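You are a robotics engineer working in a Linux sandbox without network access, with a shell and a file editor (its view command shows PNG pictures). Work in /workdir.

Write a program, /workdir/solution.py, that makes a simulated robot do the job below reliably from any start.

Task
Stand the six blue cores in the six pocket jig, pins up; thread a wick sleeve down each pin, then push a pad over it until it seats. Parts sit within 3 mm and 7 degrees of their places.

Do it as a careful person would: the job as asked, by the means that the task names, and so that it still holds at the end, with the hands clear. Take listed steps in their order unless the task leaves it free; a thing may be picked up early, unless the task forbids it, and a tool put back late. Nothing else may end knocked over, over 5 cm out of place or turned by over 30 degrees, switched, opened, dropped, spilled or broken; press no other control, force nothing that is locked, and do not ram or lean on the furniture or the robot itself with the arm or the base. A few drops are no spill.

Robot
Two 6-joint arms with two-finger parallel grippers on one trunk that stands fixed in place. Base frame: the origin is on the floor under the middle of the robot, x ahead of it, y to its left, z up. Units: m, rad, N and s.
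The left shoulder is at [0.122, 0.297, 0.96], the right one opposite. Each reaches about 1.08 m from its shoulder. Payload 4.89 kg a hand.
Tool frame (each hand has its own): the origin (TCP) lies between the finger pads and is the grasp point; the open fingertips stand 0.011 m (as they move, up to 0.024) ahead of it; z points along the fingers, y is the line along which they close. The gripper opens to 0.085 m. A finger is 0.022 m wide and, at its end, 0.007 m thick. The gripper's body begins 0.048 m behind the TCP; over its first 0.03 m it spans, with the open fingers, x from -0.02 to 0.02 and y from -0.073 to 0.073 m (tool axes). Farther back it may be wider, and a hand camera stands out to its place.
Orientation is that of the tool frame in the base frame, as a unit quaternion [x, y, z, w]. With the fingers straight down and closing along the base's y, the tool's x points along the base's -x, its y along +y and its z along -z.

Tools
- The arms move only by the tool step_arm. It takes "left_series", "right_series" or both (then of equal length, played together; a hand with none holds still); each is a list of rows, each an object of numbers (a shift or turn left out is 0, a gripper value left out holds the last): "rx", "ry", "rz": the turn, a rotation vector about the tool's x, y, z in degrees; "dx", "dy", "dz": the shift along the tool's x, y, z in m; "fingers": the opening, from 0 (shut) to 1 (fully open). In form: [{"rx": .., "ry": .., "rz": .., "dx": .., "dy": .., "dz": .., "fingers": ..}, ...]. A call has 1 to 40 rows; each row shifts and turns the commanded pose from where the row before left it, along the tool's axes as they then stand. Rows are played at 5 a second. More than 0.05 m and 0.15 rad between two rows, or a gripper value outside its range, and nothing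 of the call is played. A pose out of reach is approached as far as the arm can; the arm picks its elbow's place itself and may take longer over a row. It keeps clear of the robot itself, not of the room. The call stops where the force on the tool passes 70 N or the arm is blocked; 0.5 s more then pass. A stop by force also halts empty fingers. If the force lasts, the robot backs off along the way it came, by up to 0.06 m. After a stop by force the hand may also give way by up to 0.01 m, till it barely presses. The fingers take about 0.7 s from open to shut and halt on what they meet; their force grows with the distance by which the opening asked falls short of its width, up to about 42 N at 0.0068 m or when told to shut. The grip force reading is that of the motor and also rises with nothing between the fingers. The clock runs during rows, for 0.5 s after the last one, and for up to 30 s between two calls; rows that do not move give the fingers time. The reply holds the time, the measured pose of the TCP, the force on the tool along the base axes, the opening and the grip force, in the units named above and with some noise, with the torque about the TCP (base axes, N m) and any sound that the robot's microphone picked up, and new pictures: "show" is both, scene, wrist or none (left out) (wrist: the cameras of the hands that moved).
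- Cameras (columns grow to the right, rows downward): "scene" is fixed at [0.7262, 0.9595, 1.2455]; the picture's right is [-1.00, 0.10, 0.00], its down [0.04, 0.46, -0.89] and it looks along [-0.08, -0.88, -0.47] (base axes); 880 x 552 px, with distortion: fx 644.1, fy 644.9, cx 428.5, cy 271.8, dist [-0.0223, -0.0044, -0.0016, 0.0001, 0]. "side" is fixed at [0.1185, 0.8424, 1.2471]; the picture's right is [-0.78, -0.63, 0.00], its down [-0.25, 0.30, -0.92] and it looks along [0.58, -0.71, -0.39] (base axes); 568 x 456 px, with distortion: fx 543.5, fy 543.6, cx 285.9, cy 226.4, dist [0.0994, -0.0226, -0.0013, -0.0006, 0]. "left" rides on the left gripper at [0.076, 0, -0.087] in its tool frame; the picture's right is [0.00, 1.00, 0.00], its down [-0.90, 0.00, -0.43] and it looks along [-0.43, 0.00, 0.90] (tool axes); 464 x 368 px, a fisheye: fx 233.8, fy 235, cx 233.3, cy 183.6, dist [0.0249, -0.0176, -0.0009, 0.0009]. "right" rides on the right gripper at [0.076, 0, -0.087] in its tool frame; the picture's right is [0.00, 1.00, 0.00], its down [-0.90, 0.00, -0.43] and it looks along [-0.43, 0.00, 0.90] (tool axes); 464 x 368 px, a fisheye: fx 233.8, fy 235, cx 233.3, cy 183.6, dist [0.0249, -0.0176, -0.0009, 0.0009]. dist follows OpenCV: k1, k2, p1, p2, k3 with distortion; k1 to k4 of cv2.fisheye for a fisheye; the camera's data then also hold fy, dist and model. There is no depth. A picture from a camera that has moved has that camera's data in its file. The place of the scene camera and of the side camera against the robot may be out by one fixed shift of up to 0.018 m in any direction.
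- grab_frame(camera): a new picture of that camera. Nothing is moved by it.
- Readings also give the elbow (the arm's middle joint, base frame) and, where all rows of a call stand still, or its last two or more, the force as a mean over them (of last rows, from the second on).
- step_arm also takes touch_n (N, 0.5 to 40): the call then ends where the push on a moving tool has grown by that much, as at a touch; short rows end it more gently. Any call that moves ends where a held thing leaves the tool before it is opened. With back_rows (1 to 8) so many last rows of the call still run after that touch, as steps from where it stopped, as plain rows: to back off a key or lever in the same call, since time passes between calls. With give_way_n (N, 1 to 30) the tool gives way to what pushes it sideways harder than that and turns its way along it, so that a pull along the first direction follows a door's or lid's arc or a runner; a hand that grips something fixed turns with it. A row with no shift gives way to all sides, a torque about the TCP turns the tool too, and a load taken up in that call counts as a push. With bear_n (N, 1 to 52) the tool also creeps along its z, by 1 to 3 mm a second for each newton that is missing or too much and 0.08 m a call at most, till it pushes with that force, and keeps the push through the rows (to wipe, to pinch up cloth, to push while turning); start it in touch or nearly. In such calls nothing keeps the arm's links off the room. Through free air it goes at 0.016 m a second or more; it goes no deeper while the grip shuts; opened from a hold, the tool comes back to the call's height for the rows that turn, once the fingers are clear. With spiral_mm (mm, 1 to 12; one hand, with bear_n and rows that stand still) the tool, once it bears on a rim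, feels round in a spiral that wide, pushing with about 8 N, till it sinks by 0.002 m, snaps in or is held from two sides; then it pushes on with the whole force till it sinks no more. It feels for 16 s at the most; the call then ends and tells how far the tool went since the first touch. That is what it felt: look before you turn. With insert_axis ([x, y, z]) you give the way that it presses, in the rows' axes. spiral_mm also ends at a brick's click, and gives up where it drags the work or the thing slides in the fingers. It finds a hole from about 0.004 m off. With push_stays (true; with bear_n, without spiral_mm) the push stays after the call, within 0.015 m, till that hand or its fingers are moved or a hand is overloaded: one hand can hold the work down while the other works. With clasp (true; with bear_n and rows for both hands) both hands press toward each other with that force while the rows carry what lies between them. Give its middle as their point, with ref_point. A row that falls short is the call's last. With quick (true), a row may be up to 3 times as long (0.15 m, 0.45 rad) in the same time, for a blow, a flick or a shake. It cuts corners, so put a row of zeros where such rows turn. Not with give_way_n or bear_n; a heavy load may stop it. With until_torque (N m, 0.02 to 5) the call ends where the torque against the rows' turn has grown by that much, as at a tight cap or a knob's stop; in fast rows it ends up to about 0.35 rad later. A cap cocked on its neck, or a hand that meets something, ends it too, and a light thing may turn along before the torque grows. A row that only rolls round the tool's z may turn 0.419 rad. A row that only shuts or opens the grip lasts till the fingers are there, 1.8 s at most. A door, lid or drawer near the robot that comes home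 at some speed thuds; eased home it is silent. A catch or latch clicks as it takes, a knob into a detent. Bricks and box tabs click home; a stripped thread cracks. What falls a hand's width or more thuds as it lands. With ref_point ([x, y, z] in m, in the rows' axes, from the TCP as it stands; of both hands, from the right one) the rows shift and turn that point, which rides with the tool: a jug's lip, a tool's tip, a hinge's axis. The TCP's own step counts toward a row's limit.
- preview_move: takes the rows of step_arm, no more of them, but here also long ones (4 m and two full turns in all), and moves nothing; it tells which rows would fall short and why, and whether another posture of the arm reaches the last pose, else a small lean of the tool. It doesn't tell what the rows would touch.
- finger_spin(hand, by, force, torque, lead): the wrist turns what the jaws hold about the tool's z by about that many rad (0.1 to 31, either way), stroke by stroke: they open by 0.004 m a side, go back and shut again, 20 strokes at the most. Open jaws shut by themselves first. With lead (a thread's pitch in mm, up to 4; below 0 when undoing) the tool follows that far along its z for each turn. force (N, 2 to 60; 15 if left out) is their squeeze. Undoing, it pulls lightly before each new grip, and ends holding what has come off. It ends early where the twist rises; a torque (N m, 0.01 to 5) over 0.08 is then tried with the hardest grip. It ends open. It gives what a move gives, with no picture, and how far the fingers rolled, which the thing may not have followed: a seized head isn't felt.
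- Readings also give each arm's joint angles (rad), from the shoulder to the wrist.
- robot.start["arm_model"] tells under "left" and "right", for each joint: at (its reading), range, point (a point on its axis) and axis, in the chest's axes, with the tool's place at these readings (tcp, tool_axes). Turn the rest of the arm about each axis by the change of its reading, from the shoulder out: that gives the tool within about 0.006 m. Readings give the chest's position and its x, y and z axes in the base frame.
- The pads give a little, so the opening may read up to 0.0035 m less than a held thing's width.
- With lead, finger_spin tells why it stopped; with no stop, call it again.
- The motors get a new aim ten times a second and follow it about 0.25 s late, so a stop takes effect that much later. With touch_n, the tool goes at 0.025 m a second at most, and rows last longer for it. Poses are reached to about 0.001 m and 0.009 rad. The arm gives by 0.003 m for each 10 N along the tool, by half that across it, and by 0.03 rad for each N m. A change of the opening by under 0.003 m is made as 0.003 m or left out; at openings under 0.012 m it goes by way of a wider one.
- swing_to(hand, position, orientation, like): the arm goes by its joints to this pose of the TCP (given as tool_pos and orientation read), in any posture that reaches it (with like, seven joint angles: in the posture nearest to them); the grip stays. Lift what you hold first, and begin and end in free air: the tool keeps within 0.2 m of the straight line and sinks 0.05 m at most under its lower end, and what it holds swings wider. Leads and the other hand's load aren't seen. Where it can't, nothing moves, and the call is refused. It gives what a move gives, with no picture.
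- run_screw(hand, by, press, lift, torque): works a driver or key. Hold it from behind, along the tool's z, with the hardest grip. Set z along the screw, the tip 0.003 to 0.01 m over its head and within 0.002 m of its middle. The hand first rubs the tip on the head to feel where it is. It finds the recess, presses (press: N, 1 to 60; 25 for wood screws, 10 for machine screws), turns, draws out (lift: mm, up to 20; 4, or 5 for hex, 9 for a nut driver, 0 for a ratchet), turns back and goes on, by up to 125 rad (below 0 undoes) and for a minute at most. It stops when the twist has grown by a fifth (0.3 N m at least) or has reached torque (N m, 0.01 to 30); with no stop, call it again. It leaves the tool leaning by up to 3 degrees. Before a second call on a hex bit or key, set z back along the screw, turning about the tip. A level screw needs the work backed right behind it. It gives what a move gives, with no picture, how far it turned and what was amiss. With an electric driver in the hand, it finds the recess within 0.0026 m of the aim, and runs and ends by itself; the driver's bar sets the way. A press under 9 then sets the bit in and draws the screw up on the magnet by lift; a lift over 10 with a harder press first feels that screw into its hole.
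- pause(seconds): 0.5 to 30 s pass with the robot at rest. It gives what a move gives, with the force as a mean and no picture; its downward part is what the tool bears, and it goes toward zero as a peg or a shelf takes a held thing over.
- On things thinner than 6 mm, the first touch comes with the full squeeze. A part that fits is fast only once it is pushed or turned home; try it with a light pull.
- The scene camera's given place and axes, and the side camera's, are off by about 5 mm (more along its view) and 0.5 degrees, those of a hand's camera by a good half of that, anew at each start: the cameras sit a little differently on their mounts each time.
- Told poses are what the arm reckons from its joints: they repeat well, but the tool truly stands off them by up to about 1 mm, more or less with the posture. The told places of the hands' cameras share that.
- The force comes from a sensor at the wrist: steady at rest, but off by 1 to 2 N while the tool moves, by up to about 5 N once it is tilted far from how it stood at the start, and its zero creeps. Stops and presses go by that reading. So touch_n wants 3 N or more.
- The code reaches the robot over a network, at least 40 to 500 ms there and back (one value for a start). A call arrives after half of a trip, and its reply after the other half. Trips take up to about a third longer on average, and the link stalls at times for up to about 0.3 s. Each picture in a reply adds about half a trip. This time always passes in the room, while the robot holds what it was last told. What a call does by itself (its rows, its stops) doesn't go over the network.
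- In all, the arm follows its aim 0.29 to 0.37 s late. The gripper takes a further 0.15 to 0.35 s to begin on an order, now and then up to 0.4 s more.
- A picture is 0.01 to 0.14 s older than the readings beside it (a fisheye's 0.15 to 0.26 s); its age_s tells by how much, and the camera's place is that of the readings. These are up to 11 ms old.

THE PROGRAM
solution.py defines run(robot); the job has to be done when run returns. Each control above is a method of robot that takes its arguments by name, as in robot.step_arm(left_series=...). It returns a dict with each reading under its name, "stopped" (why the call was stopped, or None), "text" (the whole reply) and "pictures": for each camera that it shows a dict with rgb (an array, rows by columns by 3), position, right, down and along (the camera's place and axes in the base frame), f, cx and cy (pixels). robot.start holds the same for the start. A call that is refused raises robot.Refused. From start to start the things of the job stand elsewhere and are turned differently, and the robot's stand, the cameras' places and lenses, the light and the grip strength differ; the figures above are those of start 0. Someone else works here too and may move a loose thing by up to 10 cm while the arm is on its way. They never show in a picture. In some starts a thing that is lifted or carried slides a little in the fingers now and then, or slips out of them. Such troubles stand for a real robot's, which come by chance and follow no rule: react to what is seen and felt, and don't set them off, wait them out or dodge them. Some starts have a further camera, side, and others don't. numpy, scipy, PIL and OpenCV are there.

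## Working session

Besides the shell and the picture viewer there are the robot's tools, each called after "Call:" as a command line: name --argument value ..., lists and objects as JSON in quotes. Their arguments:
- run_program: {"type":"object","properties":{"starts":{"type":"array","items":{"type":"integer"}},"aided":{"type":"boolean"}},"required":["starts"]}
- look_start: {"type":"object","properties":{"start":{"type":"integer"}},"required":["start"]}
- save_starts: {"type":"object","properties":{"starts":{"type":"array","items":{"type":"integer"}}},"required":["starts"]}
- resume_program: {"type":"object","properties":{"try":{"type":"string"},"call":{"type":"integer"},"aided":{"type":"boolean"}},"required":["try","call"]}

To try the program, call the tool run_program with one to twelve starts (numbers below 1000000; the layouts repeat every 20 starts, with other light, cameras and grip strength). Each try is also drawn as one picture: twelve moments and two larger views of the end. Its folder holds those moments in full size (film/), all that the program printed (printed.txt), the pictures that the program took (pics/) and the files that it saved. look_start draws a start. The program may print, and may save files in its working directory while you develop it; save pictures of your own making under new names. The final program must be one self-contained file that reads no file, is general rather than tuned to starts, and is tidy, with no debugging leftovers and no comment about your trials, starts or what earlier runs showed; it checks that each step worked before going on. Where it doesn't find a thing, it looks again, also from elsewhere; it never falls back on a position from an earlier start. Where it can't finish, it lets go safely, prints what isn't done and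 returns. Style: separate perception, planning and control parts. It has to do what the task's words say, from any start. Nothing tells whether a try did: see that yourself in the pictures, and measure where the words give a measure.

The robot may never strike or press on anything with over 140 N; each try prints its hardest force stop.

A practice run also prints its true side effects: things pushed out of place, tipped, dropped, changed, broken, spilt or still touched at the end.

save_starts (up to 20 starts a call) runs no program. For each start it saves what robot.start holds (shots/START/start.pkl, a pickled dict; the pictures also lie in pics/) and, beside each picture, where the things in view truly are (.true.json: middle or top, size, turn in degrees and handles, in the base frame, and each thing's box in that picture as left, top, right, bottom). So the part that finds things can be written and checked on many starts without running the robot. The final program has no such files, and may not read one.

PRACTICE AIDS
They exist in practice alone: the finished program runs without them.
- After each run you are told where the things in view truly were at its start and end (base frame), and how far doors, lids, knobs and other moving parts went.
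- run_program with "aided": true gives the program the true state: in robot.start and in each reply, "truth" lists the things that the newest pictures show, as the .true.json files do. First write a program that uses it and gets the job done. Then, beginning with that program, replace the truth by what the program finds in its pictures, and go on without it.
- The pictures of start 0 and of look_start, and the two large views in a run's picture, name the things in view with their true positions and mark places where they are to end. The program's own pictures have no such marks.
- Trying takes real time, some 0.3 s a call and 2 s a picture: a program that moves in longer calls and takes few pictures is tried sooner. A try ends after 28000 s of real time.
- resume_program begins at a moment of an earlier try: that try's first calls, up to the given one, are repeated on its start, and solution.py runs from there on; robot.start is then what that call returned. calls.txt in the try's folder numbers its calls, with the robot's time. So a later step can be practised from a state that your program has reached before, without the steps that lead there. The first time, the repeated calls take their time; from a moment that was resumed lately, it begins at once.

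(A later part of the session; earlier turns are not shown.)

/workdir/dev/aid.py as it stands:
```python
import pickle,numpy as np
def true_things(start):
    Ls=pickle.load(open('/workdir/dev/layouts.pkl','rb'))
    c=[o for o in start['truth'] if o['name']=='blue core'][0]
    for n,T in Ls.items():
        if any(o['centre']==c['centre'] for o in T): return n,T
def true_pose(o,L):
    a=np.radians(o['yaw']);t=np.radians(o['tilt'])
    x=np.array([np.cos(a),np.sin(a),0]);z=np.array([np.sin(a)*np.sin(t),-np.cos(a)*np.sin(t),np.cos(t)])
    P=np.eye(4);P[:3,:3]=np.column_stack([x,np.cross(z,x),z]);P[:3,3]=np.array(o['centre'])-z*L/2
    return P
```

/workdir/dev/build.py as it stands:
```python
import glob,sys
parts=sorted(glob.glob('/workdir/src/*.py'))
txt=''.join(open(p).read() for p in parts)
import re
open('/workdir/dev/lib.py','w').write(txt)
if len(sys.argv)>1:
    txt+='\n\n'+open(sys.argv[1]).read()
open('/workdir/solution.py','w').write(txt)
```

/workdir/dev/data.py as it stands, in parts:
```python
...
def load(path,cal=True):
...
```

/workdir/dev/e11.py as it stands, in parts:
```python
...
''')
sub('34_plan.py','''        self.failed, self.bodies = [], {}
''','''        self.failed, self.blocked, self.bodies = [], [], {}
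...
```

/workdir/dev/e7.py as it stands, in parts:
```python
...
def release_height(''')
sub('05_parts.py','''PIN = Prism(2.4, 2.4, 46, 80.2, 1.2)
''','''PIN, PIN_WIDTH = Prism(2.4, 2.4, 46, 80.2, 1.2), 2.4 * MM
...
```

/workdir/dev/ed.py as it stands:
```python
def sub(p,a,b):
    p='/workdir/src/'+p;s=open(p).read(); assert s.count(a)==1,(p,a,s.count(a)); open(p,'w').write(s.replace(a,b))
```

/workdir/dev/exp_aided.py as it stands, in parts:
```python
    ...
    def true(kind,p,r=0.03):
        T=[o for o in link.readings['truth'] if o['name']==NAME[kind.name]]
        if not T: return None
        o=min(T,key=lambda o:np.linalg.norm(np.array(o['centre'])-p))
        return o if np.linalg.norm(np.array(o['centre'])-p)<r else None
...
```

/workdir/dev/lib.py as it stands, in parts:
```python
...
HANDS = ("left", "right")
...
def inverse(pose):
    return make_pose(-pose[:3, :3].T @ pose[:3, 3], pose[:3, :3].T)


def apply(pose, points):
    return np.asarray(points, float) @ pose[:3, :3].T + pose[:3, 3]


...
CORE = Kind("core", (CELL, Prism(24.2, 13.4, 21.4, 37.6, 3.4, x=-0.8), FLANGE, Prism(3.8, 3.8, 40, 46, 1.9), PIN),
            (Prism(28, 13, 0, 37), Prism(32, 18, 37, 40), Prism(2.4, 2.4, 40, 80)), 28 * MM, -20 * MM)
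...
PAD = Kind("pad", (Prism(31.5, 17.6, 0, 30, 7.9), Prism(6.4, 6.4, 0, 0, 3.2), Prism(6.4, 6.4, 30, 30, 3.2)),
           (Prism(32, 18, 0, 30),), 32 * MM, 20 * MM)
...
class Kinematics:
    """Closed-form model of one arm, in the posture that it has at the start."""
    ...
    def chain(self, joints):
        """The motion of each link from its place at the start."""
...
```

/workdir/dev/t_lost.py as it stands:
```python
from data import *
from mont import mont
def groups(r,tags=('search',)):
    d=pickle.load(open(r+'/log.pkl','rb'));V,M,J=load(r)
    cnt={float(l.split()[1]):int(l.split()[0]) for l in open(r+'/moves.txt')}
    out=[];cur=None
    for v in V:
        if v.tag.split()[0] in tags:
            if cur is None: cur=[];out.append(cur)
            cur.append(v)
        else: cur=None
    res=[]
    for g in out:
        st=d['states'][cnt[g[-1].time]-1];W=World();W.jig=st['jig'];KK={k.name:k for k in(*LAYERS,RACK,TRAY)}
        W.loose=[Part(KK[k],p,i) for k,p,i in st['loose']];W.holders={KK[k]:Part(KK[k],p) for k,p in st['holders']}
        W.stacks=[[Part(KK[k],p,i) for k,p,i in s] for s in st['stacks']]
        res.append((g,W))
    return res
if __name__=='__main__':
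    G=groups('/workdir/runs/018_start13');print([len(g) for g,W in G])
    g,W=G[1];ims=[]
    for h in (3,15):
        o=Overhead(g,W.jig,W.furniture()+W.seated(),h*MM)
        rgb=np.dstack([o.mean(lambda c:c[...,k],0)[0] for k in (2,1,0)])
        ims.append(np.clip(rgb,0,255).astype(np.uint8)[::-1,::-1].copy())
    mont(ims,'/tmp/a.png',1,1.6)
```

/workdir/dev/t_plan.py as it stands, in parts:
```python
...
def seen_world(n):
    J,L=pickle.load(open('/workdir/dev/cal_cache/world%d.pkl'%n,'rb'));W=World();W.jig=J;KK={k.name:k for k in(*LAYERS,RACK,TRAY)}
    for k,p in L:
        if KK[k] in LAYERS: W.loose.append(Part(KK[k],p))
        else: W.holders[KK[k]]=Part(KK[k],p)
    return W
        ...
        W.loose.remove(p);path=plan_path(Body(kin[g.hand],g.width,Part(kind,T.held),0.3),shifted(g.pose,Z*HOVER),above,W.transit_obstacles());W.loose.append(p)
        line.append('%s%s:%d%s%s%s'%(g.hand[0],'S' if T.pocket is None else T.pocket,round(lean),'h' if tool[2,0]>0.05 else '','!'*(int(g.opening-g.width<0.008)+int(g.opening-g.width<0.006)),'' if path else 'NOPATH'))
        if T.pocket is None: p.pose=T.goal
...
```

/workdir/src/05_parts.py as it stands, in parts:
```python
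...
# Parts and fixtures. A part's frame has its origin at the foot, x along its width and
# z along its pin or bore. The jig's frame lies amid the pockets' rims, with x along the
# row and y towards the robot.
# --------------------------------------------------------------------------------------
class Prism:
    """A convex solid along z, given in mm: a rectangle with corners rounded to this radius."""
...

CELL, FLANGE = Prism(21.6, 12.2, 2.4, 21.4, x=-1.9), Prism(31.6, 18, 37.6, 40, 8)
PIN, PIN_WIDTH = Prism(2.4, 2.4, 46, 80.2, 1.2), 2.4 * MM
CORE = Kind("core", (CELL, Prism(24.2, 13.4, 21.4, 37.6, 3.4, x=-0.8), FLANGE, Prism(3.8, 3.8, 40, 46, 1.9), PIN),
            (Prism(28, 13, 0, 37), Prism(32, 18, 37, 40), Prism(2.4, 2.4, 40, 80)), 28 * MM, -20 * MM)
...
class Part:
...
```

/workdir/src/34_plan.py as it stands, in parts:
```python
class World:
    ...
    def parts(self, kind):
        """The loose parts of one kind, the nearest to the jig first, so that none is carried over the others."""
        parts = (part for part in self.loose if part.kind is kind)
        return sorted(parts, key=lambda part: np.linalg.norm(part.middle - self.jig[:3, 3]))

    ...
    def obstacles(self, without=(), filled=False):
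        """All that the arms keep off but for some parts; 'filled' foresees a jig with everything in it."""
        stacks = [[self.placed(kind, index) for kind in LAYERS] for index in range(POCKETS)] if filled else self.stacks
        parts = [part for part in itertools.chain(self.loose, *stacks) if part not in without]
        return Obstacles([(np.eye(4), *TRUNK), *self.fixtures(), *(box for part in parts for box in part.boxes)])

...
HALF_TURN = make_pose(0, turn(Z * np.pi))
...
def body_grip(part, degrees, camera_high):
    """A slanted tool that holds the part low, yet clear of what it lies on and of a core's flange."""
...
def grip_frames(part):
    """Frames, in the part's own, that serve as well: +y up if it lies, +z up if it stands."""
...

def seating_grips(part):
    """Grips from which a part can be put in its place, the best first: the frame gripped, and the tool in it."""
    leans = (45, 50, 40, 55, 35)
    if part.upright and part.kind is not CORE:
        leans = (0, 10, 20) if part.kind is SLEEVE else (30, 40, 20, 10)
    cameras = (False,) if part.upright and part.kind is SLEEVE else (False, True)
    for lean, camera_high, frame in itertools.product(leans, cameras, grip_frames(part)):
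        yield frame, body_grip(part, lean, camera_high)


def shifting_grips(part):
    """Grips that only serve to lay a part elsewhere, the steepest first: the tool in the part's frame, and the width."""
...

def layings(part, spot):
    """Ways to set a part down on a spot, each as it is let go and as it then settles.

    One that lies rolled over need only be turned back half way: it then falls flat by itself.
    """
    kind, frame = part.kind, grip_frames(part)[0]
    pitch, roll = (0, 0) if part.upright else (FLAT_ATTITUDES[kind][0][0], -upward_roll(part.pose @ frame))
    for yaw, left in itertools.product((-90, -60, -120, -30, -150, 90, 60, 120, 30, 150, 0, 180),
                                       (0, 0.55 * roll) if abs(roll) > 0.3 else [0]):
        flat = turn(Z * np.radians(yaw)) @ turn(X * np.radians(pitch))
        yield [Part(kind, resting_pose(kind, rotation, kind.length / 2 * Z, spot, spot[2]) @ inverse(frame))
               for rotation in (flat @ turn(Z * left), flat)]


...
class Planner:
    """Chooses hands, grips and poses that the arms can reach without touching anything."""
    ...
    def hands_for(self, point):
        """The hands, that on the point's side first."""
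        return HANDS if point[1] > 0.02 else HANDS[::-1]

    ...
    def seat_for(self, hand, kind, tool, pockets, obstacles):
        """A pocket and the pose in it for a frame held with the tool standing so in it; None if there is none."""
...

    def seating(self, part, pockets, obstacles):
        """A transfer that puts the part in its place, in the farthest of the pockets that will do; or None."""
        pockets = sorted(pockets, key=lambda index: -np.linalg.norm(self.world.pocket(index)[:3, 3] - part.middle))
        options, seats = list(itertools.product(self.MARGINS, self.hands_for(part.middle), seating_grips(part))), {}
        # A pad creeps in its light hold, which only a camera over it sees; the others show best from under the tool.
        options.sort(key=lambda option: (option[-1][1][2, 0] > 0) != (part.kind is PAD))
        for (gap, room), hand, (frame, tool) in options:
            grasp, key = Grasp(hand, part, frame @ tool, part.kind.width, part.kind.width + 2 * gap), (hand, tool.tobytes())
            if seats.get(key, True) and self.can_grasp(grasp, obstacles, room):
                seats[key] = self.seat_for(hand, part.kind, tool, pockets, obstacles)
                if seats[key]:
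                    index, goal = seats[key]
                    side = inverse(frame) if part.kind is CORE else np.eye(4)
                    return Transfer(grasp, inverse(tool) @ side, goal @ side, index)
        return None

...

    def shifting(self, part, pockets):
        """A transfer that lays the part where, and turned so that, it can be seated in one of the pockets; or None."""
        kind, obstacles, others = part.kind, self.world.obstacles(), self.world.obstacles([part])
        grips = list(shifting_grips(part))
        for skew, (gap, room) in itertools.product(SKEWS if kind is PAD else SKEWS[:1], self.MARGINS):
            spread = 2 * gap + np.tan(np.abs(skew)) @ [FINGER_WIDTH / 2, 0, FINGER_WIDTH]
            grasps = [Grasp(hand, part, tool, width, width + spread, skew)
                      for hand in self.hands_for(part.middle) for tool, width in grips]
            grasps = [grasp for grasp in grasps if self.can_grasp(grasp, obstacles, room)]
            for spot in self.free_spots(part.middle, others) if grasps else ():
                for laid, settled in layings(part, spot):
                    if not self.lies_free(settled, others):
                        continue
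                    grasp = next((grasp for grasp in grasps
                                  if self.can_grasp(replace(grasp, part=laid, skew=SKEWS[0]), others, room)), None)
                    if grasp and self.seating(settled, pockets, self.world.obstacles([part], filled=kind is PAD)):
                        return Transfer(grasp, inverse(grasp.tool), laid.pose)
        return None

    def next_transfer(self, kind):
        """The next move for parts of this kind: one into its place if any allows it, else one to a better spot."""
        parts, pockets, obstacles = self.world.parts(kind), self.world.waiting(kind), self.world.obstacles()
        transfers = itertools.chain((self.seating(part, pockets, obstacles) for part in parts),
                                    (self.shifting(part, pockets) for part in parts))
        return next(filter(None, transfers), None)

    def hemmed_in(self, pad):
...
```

```bash
cd /workdir; cat src/10_cam.py src/11_fit.py src/12_jig.py src/30_kin.py src/31_hand.py
```

```text
# ======================================================================================
# Perception
# ======================================================================================

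FAINT_EDGE = 12.0      # grey levels a pixel at which an edge counts half
EDGE_SCATTER = 1.5     # pixels, allowing for errors that neighbouring edge points share


class View:
    """One picture of a hand camera, with the hand's pose and opening at that moment."""

    def __init__(self, picture, mount, opening):
        axes = np.array([picture["right"], picture["down"], picture["along"]]).T
        self.told = make_pose(picture["position"], Rotation.from_matrix(axes).as_matrix())
        self.mount, self.opening = mount, opening
        self.tool = self.told @ inverse(mount.nominal)
        self.rgb = np.asarray(picture["rgb"], np.float32)
        self.focal = np.array([picture["f"], picture["fy"]])
        self.middle = np.array([picture["cx"], picture["cy"]])
        self.distortion = np.array(picture["dist"])
        self._clear, self._tensors = None, {}

    @property
    def pose(self):
        return self.told @ self.mount.correction

    @property
    def eye(self):
        return self.pose[:3, 3]

    def _bend(self, angle):
        return np.polyval([*self.distortion[::-1], 1.0], angle ** 2)

    def project(self, points, pose=None):
        pose = self.pose if pose is None else pose
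        local = (np.asarray(points, float) - pose[:3, 3]) @ pose[:3, :3]
        radius = np.hypot(local[..., 0], local[..., 1]) + 1e-12
        angle = np.arctan2(radius, local[..., 2])
        scale = np.minimum(angle, 1.5) * self._bend(np.minimum(angle, 1.5)) / radius
        return local[..., :2] * scale[..., None] * self.focal + self.middle

    def ray(self, pixels):
        flat = (np.asarray(pixels, float) - self.middle) / self.focal
        radius = angle = np.hypot(flat[..., 0], flat[..., 1]) + 1e-12
        for _ in range(6):
            angle = radius / self._bend(angle)
        sideways = flat * (np.sin(angle) / radius)[..., None]
        return np.concatenate([sideways, np.cos(angle)[..., None]], -1) @ self.pose[:3, :3].T

    def on_plane(self, pixels, point, normal=Z):
        ray = self.ray(pixels)
        return self.eye + ray * ((point - self.eye) @ normal / (ray @ normal))[..., None]

    def at(self, pixels, image=None):
        """Interpolated values of the picture, or of a map of the same size."""
        image = self.rgb if image is None else image
        pixels = np.asarray(pixels, np.float32)
        sheet = pixels.reshape(-1, pixels.shape[-2] if pixels.ndim > 1 else 1, 2)
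        values = cv2.remap(image, sheet[..., 0], sheet[..., 1], cv2.INTER_LINEAR)
        return values.reshape(pixels.shape[:-1] + image.shape[2:])

    def sample(self, points, image=None):
        return self.at(self.project(points), image)

    def contrast(self, pixels, normals, blur):
        """Change of colour along the normals, less half of that across them."""
        if blur not in self._tensors:
            smooth = cv2.GaussianBlur(self.rgb, (0, 0), blur)
            down, across = np.gradient(smooth, axis=(0, 1))
            self._tensors[blur] = np.dstack([(a * b).sum(axis=-1) for a, b in
                                             ((across, across), (across, down), (down, down))])
        xx, xy, yy = np.moveaxis(self.at(pixels, self._tensors[blur]), -1, 0)
        along = xx * normals[..., 0] ** 2 + 2 * xy * normals[..., 0] * normals[..., 1] + yy * normals[..., 1] ** 2
        return np.maximum(np.sqrt(np.abs(along)) - 0.5 * np.sqrt(np.abs(xx + yy - along)), 0)

    @property
    def clear(self):
        """1 where the picture shows the room, 0 on the lens's rim and on the hand itself."""
        if self._clear is None:
            rows, columns = np.indices(self.rgb.shape[:2])
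            radius = np.hypot(*((np.dstack([columns, rows]) - self.middle) / self.focal).T).T
            clear = (radius < 0.97).astype(np.uint8)
            clear[:2], clear[-2:], clear[:, :2], clear[:, -2:] = 0, 0, 0, 0
            hand = np.zeros_like(clear)
            for low, high in hand_boxes(self.opening)[:-HOUSING_BOXES]:
                outline = self.project(apply(self.tool, box_points(low, high, 0.02)))
                cv2.fillConvexPoly(hand, cv2.convexHull(np.rint(outline).astype(np.int32)), 1)
            grown = 3 if self.mount.calibrated else 21
            clear[cv2.dilate(hand, np.ones((grown, grown), np.uint8)) > 0] = 0
            self._clear = clear.astype(np.float32)
        return self._clear

    def shows(self, points):
        return self.sample(points, self.clear) > 0.99

    def behind(self, load):
        """The same view, less what a part in the hand hides."""
        view = copy.copy(self)
        view._clear = self.clear.copy()
        for solid in load.kind.bulk:
            rim = self.project(apply(self.tool @ load.pose, solid.vertices))
            cv2.fillConvexPoly(view._clear, cv2.convexHull(np.rint(rim).astype(np.int32)), 0)
        view._clear = cv2.erode(view._clear, np.ones((3, 3), np.uint8))
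        return view

    def with_hand(self):
        """The same view, with the hand itself counted as visible."""
        view = copy.copy(self)
        view._clear = np.ones_like(self.clear)
        return view


@dataclass
class Mount:
    """Where a camera sits on its hand: as told, and the correction found by calibration."""
    nominal: np.ndarray
    correction: np.ndarray = field(default_factory=lambda: np.eye(4))
    calibrated: bool = False


def grid(origin, across, down, half_across, half_down, step):
    """Points of a plane patch, as rows along 'down' and columns along 'across'."""
    a, b = (step * np.arange(-round(h / step), round(h / step) + 1) for h in (half_across, half_down))
    return origin + a[None, :, None] * across + b[:, None, None] * down


def peak(values):
    """Index, to a fraction, of the largest value along the last axis."""
    index = np.clip(values.argmax(-1), 1, values.shape[-1] - 2)
    a, b, c = (np.take_along_axis(values, index[..., None] + k, -1)[..., 0] for k in (-1, 0, 1))
    return index + np.clip(0.5 * (a - c) / np.minimum(a - 2 * b + c, -1e-9), -1, 1)



def outline(solids, view, pose):
    """Points on the edges of a model that the view shows and their directions, in the model's frame.

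    Also gives each point's share, which is less than 1 where edges fall together in the picture.
    """
    eye = apply(inverse(pose), view.eye)
    starts, runs = (np.vstack(column) for column in zip(*(solid.edges(eye) for solid in solids)))
    spacing = 2.0 * np.linalg.norm(eye) / view.focal[0]
    lengths = np.linalg.norm(np.cross(runs, unit(eye)), axis=1) / spacing
    ends = np.cumsum(lengths)
    marks = np.arange(0.5, ends[-1])
    edge = np.searchsorted(ends, marks)
    points = starts[edge] + runs[edge] * (1 - (ends[edge] - marks) / lengths[edge])[:, None]
    seen = view.shows(apply(pose, points))
    for solid in solids:
        seen &= ~solid.hides(points, eye)
    pixels = view.project(apply(pose, points[seen]))
    crowd = cKDTree(pixels).query_ball_point(pixels, 1.7, return_length=True)
    return points[seen], unit(runs[edge][seen]), 1 / np.maximum(crowd, 1)


def in_picture(view, points, directions):
    """Pixels of points on edges, and the edges' normals in the picture."""
    pixels = view.project(points)
    return pixels, unit(view.project(points + 0.1 * MM * directions) - pixels)[..., ::-1] * [1, -1]


def edge_scores(solids, views, poses, blur):
    """How well the model's edges lie on edges of the pictures at each of some poses of like attitude."""
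    poses = np.asarray(poses)
    total, count = np.zeros(len(poses)), 1
    for view in views:
        points, directions, shares = outline(solids, view, poses[len(poses) // 2])
        if len(points):
            turned = poses[:, :3, :3].transpose(0, 2, 1)
            pixels, normals = in_picture(view, points @ turned + poses[:, None, :3, 3], directions @ turned)
            contrast = view.contrast(pixels, normals, blur)
            total += contrast / (contrast + FAINT_EDGE) @ shares
            count += shares.sum()
    return total / count


def nearest_edges(view, pixels, normals, reach):
    """For each pixel, how far along its normal the likeliest edge lies, and how distinct it is."""
    steps = np.arange(-6, 7) * min(reach / 3, 1.0)
    profile = view.contrast(pixels[:, None] + steps[:, None] * normals[:, None], normals[:, None], 0.6)
    before, here, after = profile[:, :-2], profile[:, 1:-1], profile[:, 2:]
    strength = here / (here + FAINT_EDGE) * (here >= before) * (here > after)
    offsets = steps[1:-1] + (steps[1] - steps[0]) * 0.5 * (before - after) / np.minimum(before - 2 * here + after, -1e-9)
    best = (strength * np.exp(-0.5 * (offsets / reach) ** 2)).argmax(axis=1)[:, None]
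    offsets, strength = (np.take_along_axis(values, best, 1)[:, 0] for values in (offsets, strength))
    return np.where(strength > 0, offsets, 0), strength


def refine(solids, views, pose, freedom):
    """Fit a model's pose to the edges in the pictures; returns it and the share of edges found.

    Each row of 'freedom' is a motion (shift, then turn about the base's origin) as large as is plausible.
    """
    amounts, fitted, support = np.zeros(len(freedom)), pose, 0.0
    for reach in (3.0, 3.0, 2.0, 1.5, 1.2, 1.2):
        rows = []
        for view in views:
            points, directions, shares = outline(solids, view, fitted)
            if len(points):
                points = apply(fitted, points)
                pixels, normals = in_picture(view, points, directions @ fitted[:3, :3].T)
                moves = freedom[:, None, :3] + np.cross(freedom[:, None, 3:], points)
                slopes = ((view.project(points + 0.01 * moves) - pixels) * normals).sum(axis=-1).T / 0.01
                rows.append(np.column_stack([slopes, *nearest_edges(view, pixels, normals, reach), shares]))
        if not rows:
            return pose, 0.0
        rows = np.vstack(rows)
        slopes, (offsets, strength, shares) = rows[:, :-3], rows[:, -3:].T
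        step = np.zeros(len(freedom))
        for _ in range(3):
            weights = shares * strength / (1 + ((offsets - slopes @ step) / (0.5 * reach)) ** 2) / EDGE_SCATTER ** 2
            normal = slopes.T * weights
            step = np.linalg.solve(normal @ slopes + np.eye(len(step)), normal @ offsets - amounts)
        amounts += step
        fitted = moved(fitted, step @ freedom)
        support = np.average(strength * np.exp(-0.5 * ((offsets - slopes @ step) / 0.8) ** 2), weights=shares)
    return fitted, support


def moved(pose, motion):
    """The pose after a small motion (shift, then turn about the base's origin)."""
    position = pose[:3, 3]
    return make_pose(position + motion[:3] + np.cross(motion[3:], position), turn(motion[3:]) @ pose[:3, :3])


def motions(pivot, shifts=(), turns=()):
    """Rows of freedom for a fit: these shifts, and these turns about the pivot."""
    return np.array([[*shift, 0, 0, 0] for shift in shifts] + [[*np.cross(pivot, swing), *swing] for swing in turns])


def best_shift(solids, views, pose, shifts, blur=1.0):
    """The pose, shifted by that one of the shifts at which the model's edges fit best."""
    poses = np.tile(pose, (len(shifts), 1, 1))
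    poses[:, :3, 3] += shifts
    scores = edge_scores(solids, views, poses, blur)
    return poses[scores.argmax()], scores.max()


def square(half, step):
    """Level shifts on a grid."""
    return grid(0, X, Y, half, half, step).reshape(-1, 3)

def orange_map(rgb):
    red, green, blue = np.moveaxis(rgb, -1, 0)
    hue = (green - blue) / np.maximum(red - blue, 1)
    return red * ((red - blue > 0.17 * red + 8) & (hue > 0.2) & (hue < 0.74))


def pocket_offsets():
    return (np.arange(POCKETS) - (POCKETS - 1) / 2) * POCKET_PITCH


def jig_pose(middle, angle):
    """The jig's frame: amid the pockets' rims, x along the row, y towards the robot."""
    return make_pose(middle, turn(Z * angle))


def find_jig(view):
    """Rough pose of the jig from one picture, by matching its row of orange rims."""
    step = 1.5 * MM
    low, high = np.array(WORKSPACE)
    middle = np.array([*(low + high) / 2, BENCH_GUESS + POCKET_HEIGHT])
    points = grid(middle, X, Y, *(high - low) / 2, step)
    image = view.sample(points, orange_map(view.rgb) * view.clear)
    patch = grid(0, X, Y, 0.19, 0.19, step)
    best = (0.0, None)
    for angle in np.radians(np.arange(0, 180, 2.5)):
        local = patch @ turn(Z * angle)
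        along = np.abs(local[..., 0] % POCKET_PITCH - POCKET_PITCH / 2)
        within = lambda size: (along < size[0] / 2) & (np.abs(local[..., 1]) < size[1] / 2)
        row = np.abs(local[..., 0]) < POCKETS * POCKET_PITCH / 2
        template = (row * (within(POCKET_BLOCK) - 2.0 * within(POCKET_HOLE))).astype(np.float32)
        score = cv2.filter2D(image, -1, template, borderType=cv2.BORDER_CONSTANT)
        score /= np.maximum(template, 0).sum()
        if score.max() > best[0]:
            best = (score.max(), jig_pose(points.reshape(-1, 3)[score.argmax()], angle))
    return best[1] if best[0] > 60 else None


def measure_pockets(view, jig, search):
    """Pixels of the middles of those pockets' rims that the view shows well, by pocket number."""
    row = [Prism(*(solid.high - solid.low)[:2] / MM, 0, 0, x=offset / MM)
           for offset in pocket_offsets() for solid in POCKET.looks]
    jig, _ = best_shift(row, [view], jig, square(search, MM))
    pixels = {}
    for index, offset in enumerate(pocket_offsets()):
        pocket = jig @ make_pose(offset * X)
        corners = apply(pocket, 1.1 * POCKET.looks[0].corners)
        if unit(view.eye - pocket[:3, 3])[2] > 0.5 and view.shows(corners).all():
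            pocket, _ = best_shift(POCKET.looks, [view], pocket, square(search / 4, MM / 2))
            pocket, support = refine(POCKET.looks, [view], pocket, motions(0, (5 * MM * X, 5 * MM * Y)))
            if support > 0.3:
                pixels[index] = view.project(pocket[:3, 3])
    return pixels


def measure_fingers(view):
    """Middles of the open fingers' grey strips, as pairs of base-frame point and pixel."""
    pairs, view = [], view.with_hand()
    for side in (-1, 1):
        middle = (FINGER_STRIP_AT + view.opening / 2 * Y) * [1, side, 1]
        strip = view.tool @ make_pose(middle, np.column_stack([Y, Z, X]))
        found, _ = best_shift([FINGER_STRIP], [view], strip, square(4 * MM, MM / 2) @ strip[:3, :3].T)
        found, support = refine([FINGER_STRIP], [view], found, motions(0, 5 * MM * strip[:3, :2].T))
        if support > 0.4:
            pairs.append((strip[:3, 3], view.project(found[:3, 3])))
    return pairs


def calibrate(views, jig):
    """Fit the camera's mount and the jig's pose to the pockets and fingers in pictures of one hand.

    Each picture of the jig may be off by a small shift of its own, as the arm is. Sets the mount's
    correction and returns the jig's pose, or None if too little of it shows.
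    """
    mount = views[0].mount
    spread = np.array([3 * MM, 3 * MM, 8 * MM, 0.004, 0.004, 0.004] + [0.35 * MM] * (3 * len(views)))
    state = np.array([*jig[:3, 3], np.arctan2(jig[1, 0], jig[0, 0]), *np.zeros(len(spread))])

    def errors(x):
        correction = make_pose(x[4:7], turn(x[7:10]))
        middles = apply(jig_pose(x[:3], x[3]), np.outer(pocket_offsets(), X))
        misses = [view.project(point, view.told @ correction) - pixel
                  for view, rims, strips, shift in zip(views, pockets, fingers, x[10:].reshape(-1, 3))
                  for point, pixel in [(middles[index] + shift, pixel) for index, pixel in rims.items()] + strips]
        return np.concatenate([np.ravel(misses) / 0.2, x[4:] / spread, [(x[2] - jig[2, 3]) / 0.02]])

    for search, rough in ((16 * MM, True), (4 * MM, False)):
        pockets = [measure_pockets(view, jig_pose(state[:3], state[3]), search) for view in views]
        fingers = [[] if rough else measure_fingers(view) for view in views]
        if sum(map(len, pockets)) < 6:
            return None
        fit = least_squares(errors, state, loss="soft_l1", f_scale=1.5, x_scale=0.001)
        state = fit.x
        mount.correction = make_pose(state[4:7], turn(state[7:10]))
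    mount.calibrated = True
    trace("calibrate", sum(map(len, pockets)) + 100 * sum(map(len, fingers)), state[4:7] * 1000, np.degrees(state[7:10]), state[:3] * 1000, np.degrees(state[3]), "rms px", 0.2 * np.sqrt(np.mean(fit.fun[:-len(spread) - 1] ** 2)), "shift", np.abs(state[10:]).max() * 1000)
    return jig_pose(state[:3], state[3])

# ======================================================================================
# Planning
# ======================================================================================

class Kinematics:
    """Closed-form model of one arm, in the posture that it has at the start."""

    JOINTS = [0, 1, 3, 4, 5, 6]

    def __init__(self, start, hand):
        model = start["arm_model"][hand]
        chest = make_pose(start["chest position"], np.array(start["chest axes"]).T)
        self.at = np.array(model["at"])[self.JOINTS]
        self.limits = np.array(model["range"])[self.JOINTS]
        self.points = apply(chest, np.array(model["point"])[self.JOINTS])
        self.axes = unit(np.array(model["axis"])[self.JOINTS] @ chest[:3, :3].T)
        rotation = Rotation.from_matrix(np.array(model["tool_axes"]).T).as_matrix()
        self.tool = chest @ make_pose(model["tcp"], rotation)
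        tcp, along = self.tool[:3, 3], self.tool[:3, 2]
        self.hand_length = (tcp - self.points[4]) @ along
        wrist = tcp - self.hand_length * along
        self.side_offset = (wrist - self.points[0]) @ self.axes[1]
        self.wrist_offset = (wrist - self.points[3]) @ np.cross(along, self.axes[1])
        self.links = [self._in_plane(self.points[i + 1] - self.points[i]) for i in (1, 2)]

    def _in_plane(self, v):
        return v - (v @ self.axes[1]) * self.axes[1]

    def chain(self, joints):
        """The motion of each link from its place at the start."""
        motion, motions = np.eye(4), []
        for angle, point, axis in zip(joints - self.at, self.points, self.axes):
            rotation = turn(axis * angle)
            motion = motion @ make_pose(point - rotation @ point, rotation)
            motions.append(motion)
        return motions

    def skeleton(self, joints):
        """Shoulder, elbow and the wrist's corner points."""
        motions = self.chain(joints)
        wrist = self.tool[:3, 3] - self.hand_length * self.tool[:3, 2]
        points = [apply(motions[i], self.points[i]) for i in (1, 2, 3, 4)]
        return np.array(points + [apply(motions[4], wrist)])

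    def solve(self, pose):
        """Joint angles for a tool pose, whatever their limits; None if out of reach."""
        base, normal = self.points[0], self.axes[1]
        wrist = pose[:3, 3] - self.hand_length * pose[:3, 2]
        radius = np.hypot(*(wrist - base)[:2])
        if radius < 2 * abs(self.side_offset):
            return None
        azimuth = signed_angle(np.cross(normal, Z), wrist - base, Z)
        azimuth -= np.arcsin(self.side_offset / radius)
        back = turn(-Z * azimuth)
        rotation, wrist = back @ pose[:3, :3], base + back @ (wrist - base)
        offset = unit(np.cross(rotation[:, 2], normal))
        span = self._in_plane(wrist - self.wrist_offset * offset - self.points[1])
        upper, lower = np.linalg.norm(self.links, axis=1)
        cosine = (span @ span - upper ** 2 - lower ** 2) / (2 * upper * lower)
        if abs(cosine) >= 1:
            return None
        elbow = np.arccos(cosine) - signed_angle(*self.links, normal)
        shoulder = signed_angle(self.links[0] + turn(normal * elbow) @ self.links[1], span, normal)
        pitch = signed_angle(np.cross(self.tool[:3, 2], normal), offset, normal)
        rotation = turn(-normal * pitch) @ rotation
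        lean = signed_angle(self.tool[:3, 2], rotation[:, 2], self.axes[4])
        rotation = turn(-self.axes[4] * lean) @ rotation
        roll = signed_angle(self.tool[:3, 0], rotation[:, 0], self.axes[5])
        wrist_pitch = (pitch - shoulder - elbow) * (self.axes[3] @ normal)
        joints = self.at + [azimuth * self.axes[0, 2], shoulder, elbow, wrist_pitch, lean, roll]
        middle = self.limits.mean(axis=1)
        return middle + (joints - middle + np.pi) % (2 * np.pi) - np.pi

    def reach(self, pose, reserve=1.0):
        """Joint angles for a pose that lies within the arm's limits with some reserve, else None."""
        joints = self.solve(pose)
        if joints is None:
            return None
        low = self.limits[:, 0] + reserve * np.array([0.08, 0.08, 0.3, 0.08, 0.08, 0.08])
        high = self.limits[:, 1] - reserve * 0.08
        regular = abs(np.sin(joints[4])) > 0.25 + 0.1 * reserve
        return joints if regular and (joints > low).all() and (joints < high).all() else None

    def forward(self, joints):
        return self.chain(joints)[-1] @ self.tool

HOUSING_BOXES = 4
FINGER_WIDTH = 0.022


def fingertip(opening):
    """How far the fingertips stand ahead of the TCP."""
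    return -0.028 + 0.91 * np.sqrt(0.05715 ** 2 - (opening / 2 - 0.0047) ** 2)


def hand_boxes(opening):
    """The gripper as boxes in the tool frame: fingers, links, palm, then the housings."""
    half, tip = opening / 2, fingertip(opening)
    boxes = []
    for side in (-1, 1):
        for x, inner, outer, back, front in (
                (0.011, half, half + 0.007, tip - 0.007, tip),
                (0.011, half, half + 0.0135, tip - 0.040, tip - 0.007),
                (0.014, half, half + 0.034, tip - 0.055, tip - 0.040),
                (0.019, min(half, 0.012), max(0.055, half + 0.033), -0.055, tip - 0.055),
                (0.019, 0.0, max(0.067, half + 0.030), -0.095, -0.055)):
            y = sorted((side * inner, side * outer))
            boxes.append(((-x, y[0], back), (x, y[1], front)))
    boxes.append(((-0.02, -0.025, -0.095), (0.02, 0.025, -0.048)))
    boxes.append(((-0.034, -0.034, -0.242), (0.034, 0.034, -0.097)))
    boxes.append(((-0.055, -0.017, -0.120), (-0.028, 0.017, -0.083)))
    boxes.append(((0.062, -0.017, -0.114), (0.096, 0.017, -0.083)))
    return np.array(boxes)


def box_points(low, high, step):
    """Points on the surface of a box."""
    ticks = [np.linspace(a, b, 1 + max(1, int(np.ceil((b - a) / step)))) for a, b in zip(low, high)]
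    points = np.stack(np.meshgrid(*ticks, indexing="ij"), -1).reshape(-1, 3)
    return points[((points == low) | (points == high)).any(axis=1)]
```

View /workdir/start0/pics/000_scene.png

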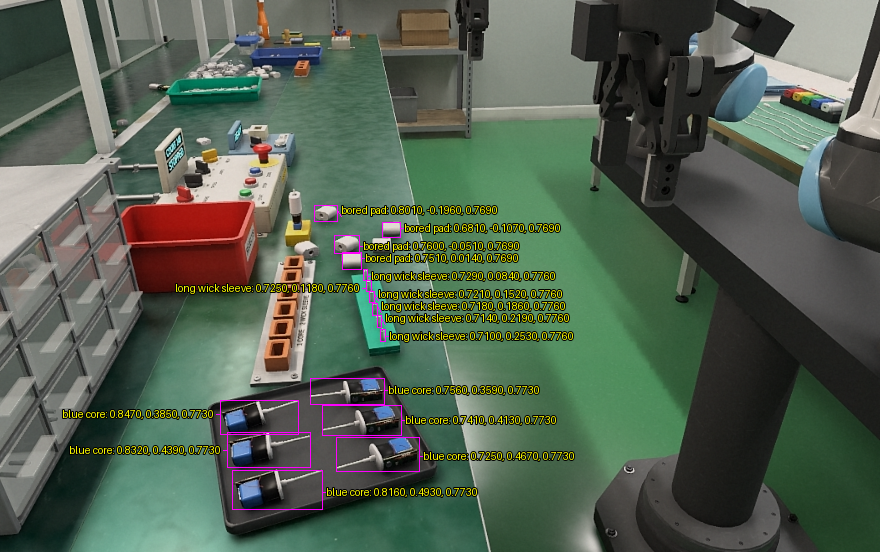

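```bash
cd /workdir; cat dev/t_flip.py | head -30; echo ------; cat dev/t_flip2.py | head -40; python3 - <<'E'
import json,glob
seen={}
for f in glob.glob('/workdir/shots/0/**/*.true.json',recursive=True):
    t=json.load(open(f))
    if isinstance(t,dict): print(list(t))
    for o in (t if isinstance(t,list) else t['things']):
        seen.setdefault(o['name'],{k:v for k,v in o.items() if k not in('box',)})
for n,o in seen.items(): print(str(o)[:230])
E
```

```text
from t_lost import *
import glob,time
def cases(pats):
  for r in sum((sorted(glob.glob('/workdir/runs/'+p)) for p in pats),[]):
    V,M,J=load(r)
    I=[v for v in V if v.tag=='inspect core' and v.truth];seen=[]
    for i in range(0,len(I)-2,3):
        vs=I[i:i+3]
        for o in vs[0].truth:
            if o['name']=='blue core' and 80<o['tilt']<92:
                P=true_pose(o,CORE.length);p=Part(CORE,P)
                near=best_views(vs,p.middle)
                if len(near)==3 and np.linalg.norm(near[2].eye-p.middle)<0.2 and all(np.linalg.norm(p.middle-s)>0.005 for s in seen):
                    seen.append(p.middle);yield r,P,near,J['left']
if __name__=='__main__':
  for r,P,near,J in cases(sys.argv[1:]):
    floor=P[2,3]-0.0065
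    floor=J[2,3]-0.026+(0.004 if Part(CORE,P).middle[2]>0.771 else 0)
    tr=resting_trials(CORE,near,apply(P,anchor_of(CORE))+[0.001,-0.001,0],floor,FLAT_ATTITUDES[CORE])
    out=[]
    for t in tr:
        Q,s=refine(CORE.looks,near,t.pose,level_motions(t,4*MM,0.12))
        out.append('%s %.2f %.2f'%('ok' if Q[:3,0]@P[:3,0]>0.9 else 'FL',s,blue_overlap(Part(CORE,Q),near)))
    print(r[-8:],' | '.join(out))
------
from t_flip import *
import lib_old
def conv(v,L):
    w=copy.copy(v);w.__class__=L.View;return w
tot={'new':[],'old':[]}
for r,P,near,J in cases(sys.argv[1:]):
    floor=J[2,3]-0.026+(0.004 if Part(CORE,P).middle[2]>0.771 else 0)
    line=[]
    for name,L in(('new',lib),('old',lib_old)):
        Q,s=L.fit_loose(L.CORE,[conv(v,L) for v in near],apply(P,anchor_of(CORE))+[0.001,-0.001,0],floor,True)
        e=np.linalg.norm(Part(CORE,Q).middle-Part(CORE,P).middle)*1000;a=np.degrees(pose_gap(P,Q)[1])
        tot[name].append((e,a,s));line.append('%s %.1f %.0f %.2f'%(name,e,a,s))
    if max(tot['new'][-1][1],tot['old'][-1][1])>4 or tot['new'][-1][0]>2 or tot['new'][-1][2]<0.38: print(r[-8:],' | '.join(line),flush=True)
for k,v in tot.items():
    v=np.array(v);print(k,len(v),'bad',(v[:,1]>6).sum(),'pos',np.percentile(v[:,0],[50,90,100]),'sup',np.percentile(v[:,2],[0,10,50]))
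['time_s', 'things']
['time_s', 'things']
['time_s', 'things']
['time_s', 'things']
{'name': 'blue core', 'centre': [0.725, 0.467, 0.773], 'size': [0.032, 0.018, 0.08], 'yaw': 110.0, 'tilt': 86, 'foot_top_z': [0.761, 0.785]}
{'name': 'long wick sleeve', 'centre': [0.71, 0.253, 0.776], 'size': [0.006, 0.006, 0.022], 'yaw': -83.0, 'tilt': 0, 'foot_top_z': [0.765, 0.787]}
{'name': 'bored pad', 'centre': [0.751, 0.014, 0.769], 'size': [0.032, 0.018, 0.03], 'yaw': -89.0, 'tilt': 90, 'foot_top_z': [0.76, 0.779]}
```

```bash
cd /workdir; cp -r src old/src_023; cat > dev/t_far.py <<'E'
from t_plan import *
for n in range(20):
    W=seen_world(n);st=pickle.load(open('shots/%d/start.pkl'%n,'rb'));kin={h:Kinematics(st,h) for h in HANDS}
    P=Planner(W,kin);ob=W.obstacles(W.parts(PAD));core=W.parts(CORE)[0];out=[]
    for i in range(6):
        s=''
        for h in HANDS:
            best=[l for l in (55,50,45,40,35,30) for ch in (0,1) if P.seat_for(h,CORE,HALF_TURN@body_grip(core,l,ch),[i],ob)]
            s+=h[0]+str(best[0] if best else '-')
        out.append(s)
    print(n,W.jig[:2,3].round(2),out)
E
python3 dev/t_far.py
```

```text
0 [0.84 0.16] ['l-r-', 'l-r-', 'l-r-', 'l-r-', 'l-r-', 'l-r-']
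1 [0.79 0.06] ['l-r-', 'l-r-', 'l-r-', 'l-r-', 'l-r-', 'l-r-']
2 [0.74 0.06] ['l-r-', 'l-r-', 'l-r-', 'l-r-', 'l30r-', 'l30r-']
3 [0.79 0.16] ['l-r-', 'l-r-', 'l-r-', 'l-r-', 'l-r-', 'l-r-']
4 [0.79 0.06] ['l-r-', 'l-r-', 'l-r-', 'l-r-', 'l-r-', 'l-r-']
5 [0.79 0.06] ['l-r-', 'l-r-', 'l-r-', 'l-r-', 'l-r-', 'l-r-']
6 [0.89 0.06] ['l-r-', 'l-r-', 'l-r-', 'l-r-', 'l-r-', 'l-r-']
7 [0.84 0.06] ['l-r-', 'l-r-', 'l-r-', 'l-r-', 'l-r-', 'l-r-']
8 [0.69 0.06] ['l-r30', 'l-r-', 'l30r-', 'l30r-', 'l30r-', 'l30r-']
9 [0.89 0.11] ['l-r-', 'l-r-', 'l-r-', 'l-r-', 'l-r-', 'l-r-']
10 [0.79 0.06] ['l-r-', 'l-r-', 'l-r-', 'l-r-', 'l-r-', 'l-r-']
11 [0.69 0.06] ['l-r30', 'l-r30', 'l30r-', 'l30r-', 'l30r-', 'l30r-']
12 [0.74 0.11] ['l-r-', 'l-r-', 'l-r-', 'l30r-', 'l30r-', 'l30r-']
13 [0.84 0.06] ['l-r-', 'l-r-', 'l-r-', 'l-r-', 'l-r-', 'l-r-']
14 [0.74 0.16] ['l-r-', 'l-r-', 'l30r-', 'l30r-', 'l30r-', 'l30r-']
15 [0.79 0.16] ['l-r-', 'l-r-', 'l-r-', 'l-r-', 'l-r-', 'l-r-']
16 [0.84 0.16] ['l-r-', 'l-r-', 'l-r-', 'l-r-', 'l-r-', 'l-r-']
17 [0.69 0.06] ['l-r30', 'l-r30', 'l30r-', 'l30r-', 'l30r-', 'l30r-']
18 [0.84 0.11] ['l-r-', 'l-r-', 'l-r-', 'l-r-', 'l-r-', 'l-r-']
19 [0.79 0.06] ['l-r-', 'l-r-', 'l-r-', 'l-r-', 'l-r-', 'l-r-']
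```

```bash
cd /workdir/dev; cat > /tmp/e.py <<'E'
from ed import sub
sub('05_parts.py','Prism(21.6, 12.2, 2.4, 21.4, x=-1.9)','Prism(21.6, 12.2, 2.4, 21.4, x=1.9)')
sub('05_parts.py','Prism(24.2, 13.4, 21.4, 37.6, 3.4, x=-0.8)','Prism(24.2, 13.4, 21.4, 37.6, 3.4, x=0.8)')
sub('05_parts.py','''# z along its pin or bore. The jig's frame lies amid the pockets' rims, with x along the
# row and y towards the robot.''','''# z along its pin or bore. The jig's frame lies amid the pockets' rims, with x along the
# row and y towards the robot. The sample's core has the same axes as the jig.''')
sub('34_plan.py','''def seating_grips(part):
    """Grips from which a part can be put in its place, the best first: the frame gripped, and the tool in it."""
''','''def seating_grips(part, like_sample=False):
    """Grips from which a part can be put in its place, the best first: the frame gripped, and the tool in it.

    A pocket takes a core either way round; 'like_sample' asks for the way in which the sample stands.
    """
''')
sub('34_plan.py','''    for lean, camera_high, frame in itertools.product(leans, cameras, grip_frames(part)):
''','''    frames = [frame for frame in grip_frames(part) if frame[0, 0] > 0 or not like_sample]
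    for lean, camera_high, frame in itertools.product(leans, cameras, frames):
''')
sub('34_plan.py','def layings(part, spot):','def layings(part, spot, upright):')
sub('34_plan.py','pitch, roll = (0, 0) if part.upright else','pitch, roll = (0, 0) if upright else')
sub('34_plan.py','def seating(self, part, pockets, obstacles):','def seating(self, part, pockets, obstacles, like_sample=False):')
sub('34_plan.py','''        options, seats = list(itertools.product(self.MARGINS, self.hands_for(part.middle), seating_grips(part))), {}
''','''        grips, seats = seating_grips(part, like_sample), {}
        options = list(itertools.product(self.MARGINS, self.hands_for(part.middle), grips))
''')
sub('34_plan.py','''    def shifting(self, part, pockets):
        """A transfer that lays the part where, and turned so that, it can be seated in one of the pockets; or None."""
        kind, obstacles, others = part.kind, self.world.obstacles(), self.world.obstacles([part])
        grips = list(shifting_grips(part))
''','''    def shifting(self, part, pockets, like_sample=False):
        """A transfer that lays the part where, and turned so that, it can be seated in one of the pockets; or None.

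        A core that is to face like the sample is stood up, so that a hand can take it from its other side.
        """
        kind, obstacles, others = part.kind, self.world.obstacles(), self.world.obstacles([part])
        later = self.world.obstacles([part], filled=kind is PAD)
        if like_sample:
            grips = [(frame @ tool, kind.width) for frame, tool in seating_grips(part)]
        else:
            grips = list(shifting_grips(part))
''')
sub('34_plan.py','layings(part, spot):\n                    if not','layings(part, spot, part.upright or like_sample):\n                    if not')
sub('34_plan.py','self.seating(settled, pockets, self.world.obstacles([part], filled=kind is PAD)):','self.seating(settled, pockets, later, like_sample):')
sub('34_plan.py','''        transfers = itertools.chain((self.seating(part, pockets, obstacles) for part in parts),
                                    (self.shifting(part, pockets) for part in parts))
        return next(filter(None, transfers), None)
''','''        for like_sample in (True, False) if kind is CORE else (False,):
            transfers = itertools.chain((self.seating(part, pockets, obstacles, like_sample) for part in parts),
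                                        (self.shifting(part, pockets, like_sample) for part in parts))
            transfer = next(filter(None, transfers), None)
            if transfer:
                return transfer
        return None
''')
E
PYTHONPATH=. python3 /tmp/e.py && python3 build.py exp_job.py
python3 - <<'E'
s=open('t_plan.py').read()
s=s.replace("W.loose.append(Part(KK[k],p))\n        else","W.loose.append(Part(KK[k],p@HALF_TURN if k=='core' else p))\n        else")
s=s.replace("'S' if T.pocket is None else T.pocket,","('U%s%d'%((apply(inverse(W.bench),T.goal[:3,3])*100).round()[:2].astype(int),np.degrees(np.arctan2(tool[1,2],tool[0,2]))) if T.goal[2,2]>0.7 else 'S') if T.pocket is None else '%d%s'%(T.pocket,'WRONG'*int(kind is CORE and T.goal[1,0]<0)),")
open('t_plan.py','w').write(s)
E
cd ..; (python3 dev/t_plan.py 0 1 2 3 4 5 6 7 8 9 > /tmp/p1.txt 2>&1 &  python3 dev/t_plan.py 10 11 12 13 14 15 16 17 18 19 > /tmp/p2.txt 2>&1; wait); cat /tmp/p1.txt /tmp/p2.txt | awk -F'|' '{split($1,a," "); n=split($4,b," "); print a[1],a[2],$2,b[n]}' | cut -c1-330
```

```text
0 0.84  lU[15 17]-149:45 l0:45 lU[11  7]-149:45h! l1:45 lU[15 17]-149:45 l2:45 lU[11  7]-149:45h l3:45 lU[15 17]-149:45! l4:45 lU[15 17]-180:45h! l5:45  9s
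1 0.79  lU[17 11]0:55 l0:45h lU[17 11]-180:45h! l1:45 lU[23 13]-180:55h l2:45 lU[23 13]-180:45h l3:45 lU[29 15]-149:45! l4:45 lU[31 15]-180:45h! l5:45  9s
2 0.74  lU[15 17]-180:45h! l0:45 lU[15 17]-149:45! l1:45 lU[15 17]-180:45h l2:45 lU[17 17]-149:45 l3:45 lU[15 17]-180:45h! l4:45 lU[17 17]-149:45! l5:45  8s
3 0.79  lU[21 17]-150:40! l0:45 lU[21 17]-180:45h! l1:45 lU[21 17]-149:45 l2:45 lU[21 17]-180:45h l3:45 lU[27 17]-149:35! l4:45 lU[21 17]-180:45h!! l5:45  9s
4 0.79  lU[15 17]-180:45h! l0:45 lU[15 17]-180:45h! l1:45 lU[15 17]-180:45h l2:45 lU[15 17]-180:45h l3:45 lU[15 17]-180:45h! l4:45 lU[15 17]-180:45h! l5:45  8s
5 0.79  lU[25 17]-150:40! l0:45 lU[25 17]-180:45h! l1:45 lU[29 17]-150:40 l2:45 lU[29 17]-180:45h l3:45 lU[35 17]-150:40! l4:45 lU[35 17]-180:45h!! l5:45  8s
6 0.89  lU[29 15]-180:45h! l0:45 lU[29 15]-180:45h l1:45 lU[35 15]-180:45h!! l2:45 lS:90h lU[27 15]-180:45h l3:45 lS:90h lU[29 15]-180:45h l4:45 lS:90 lU[35 15]-180:45h l5:45  9s
7 0.84  lU[17 17]-149:45 l0:45 lU[17 17]-180:45h! l1:45 lU[17 17]-180:50h l2:45 lU[17 17]-180:45h l3:45 lU[17 17]-180:55h! l4:45 lU[17 17]-180:45h! l5:45  8s
8 0.69  lU[25 15]150:45! l0:45 lU[15 11]-180:45h! l1:45 lU[31 15]150:45 l2:45 lU[31 15]-180:45h l3:45 lU[35 15]150:45! l4:45 lU[35 15]-180:45h!! l5:45  9s
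9 0.89  l0:45h lU[21 17]0:55! l1:45h lU[23 17]0:55 l2:45h lU[21 17]-180:45h l3:45 lU[29 17]-30:55! l4:45 lU[23 17]-180:45h!! l5:45  10s
10 0.79  lU[27 13]0:55 l0:45h lU[27 13]-180:45h! l1:45 lU[27 13]-119:50 l2:45 lU[27 13]-180:45h l3:45 lU[35 15]150:45! l4:45 lS:70 r5:45  9s
11 0.69  lU[17  9]-180:45h! l0:45 lU[29 15]-180:45h l1:45 lU[35 13]-180:45h l2:45 lU[35 13]-180:50h l3:45 lU[35 13]-180:45h!! l4:45 lU[35 13]-180:55h!! l5:45  7s
12 0.74  lU[13  7]-180:45h! l0:45 lU[13  7]-149:35 l1:45 lU[13  7]-180:45h l2:45 lU[13  7]-149:45 l3:45 lU[13  7]-180:45h! l4:40 lU[13  7]-149:45! l5:40  8s
13 0.84  lU[15 15]-180:45h! l0:45 lU[15 17]-180:45h! l1:45 lU[15 17]-180:45h l2:45 lU[15 17]-180:45h l3:45 lU[15 17]-180:45h! l4:45 lU[15 17]-180:45h! l5:45  8s
14 0.74  lU[17 17]-180:45h! l0:45 lU[17 17]-180:45h l1:45 lU[17 17]-180:45h l2:45 lU[17 17]-180:50h l3:45 lU[17 17]-180:45h! l4:45 lU[17 17]-180:45h! l5:45  9s
15 0.79  l0:45h lU[ 1 17]-149:45 l5:45 lU[ 1 17]-180:45h l1:45 lU[ 1 17]-149:45 l4:45 lU[ 1 17]-180:45h! l2:45 lU[ 1 17]-149:45! l3:40  8s
16 0.84  l0:55h!! lU[15 13]0:55 l1:45h lU[15 13]-180:45h! l2:45 lU[23 15]120:50 l3:45 lU[23 15]-180:45h l4:45 lU[33 17]150:50! l5:45  12s
17 0.69  lU[23 15]-180:45h! l0:45 lU[23 15]-180:50h! l1:45 lU[29 15]-180:45h l2:45 lU[29 15]-180:55h l3:45 lU[35 13]-180:45h!! l4:45 lU[35 13]-180:50h! l5:45  8s
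18 0.84  l0:45 lU[15 15]-180:55h l1:45 lU[19 17]-180:45h l2:45 lU[19 17]-180:45h l3:45 lU[19 17]-180:45h! l4:45 lU[19 17]-180:45h! l5:45  8s
19 0.79  l0:45h lU[15  9]-149:45 l1:45 lU[15  9]-180:45h l2:45 lU[15  9]-149:45 l3:45 lU[15  9]-180:45h!! l4:45 lU[15  9]-149:45! l5:45  9s
```

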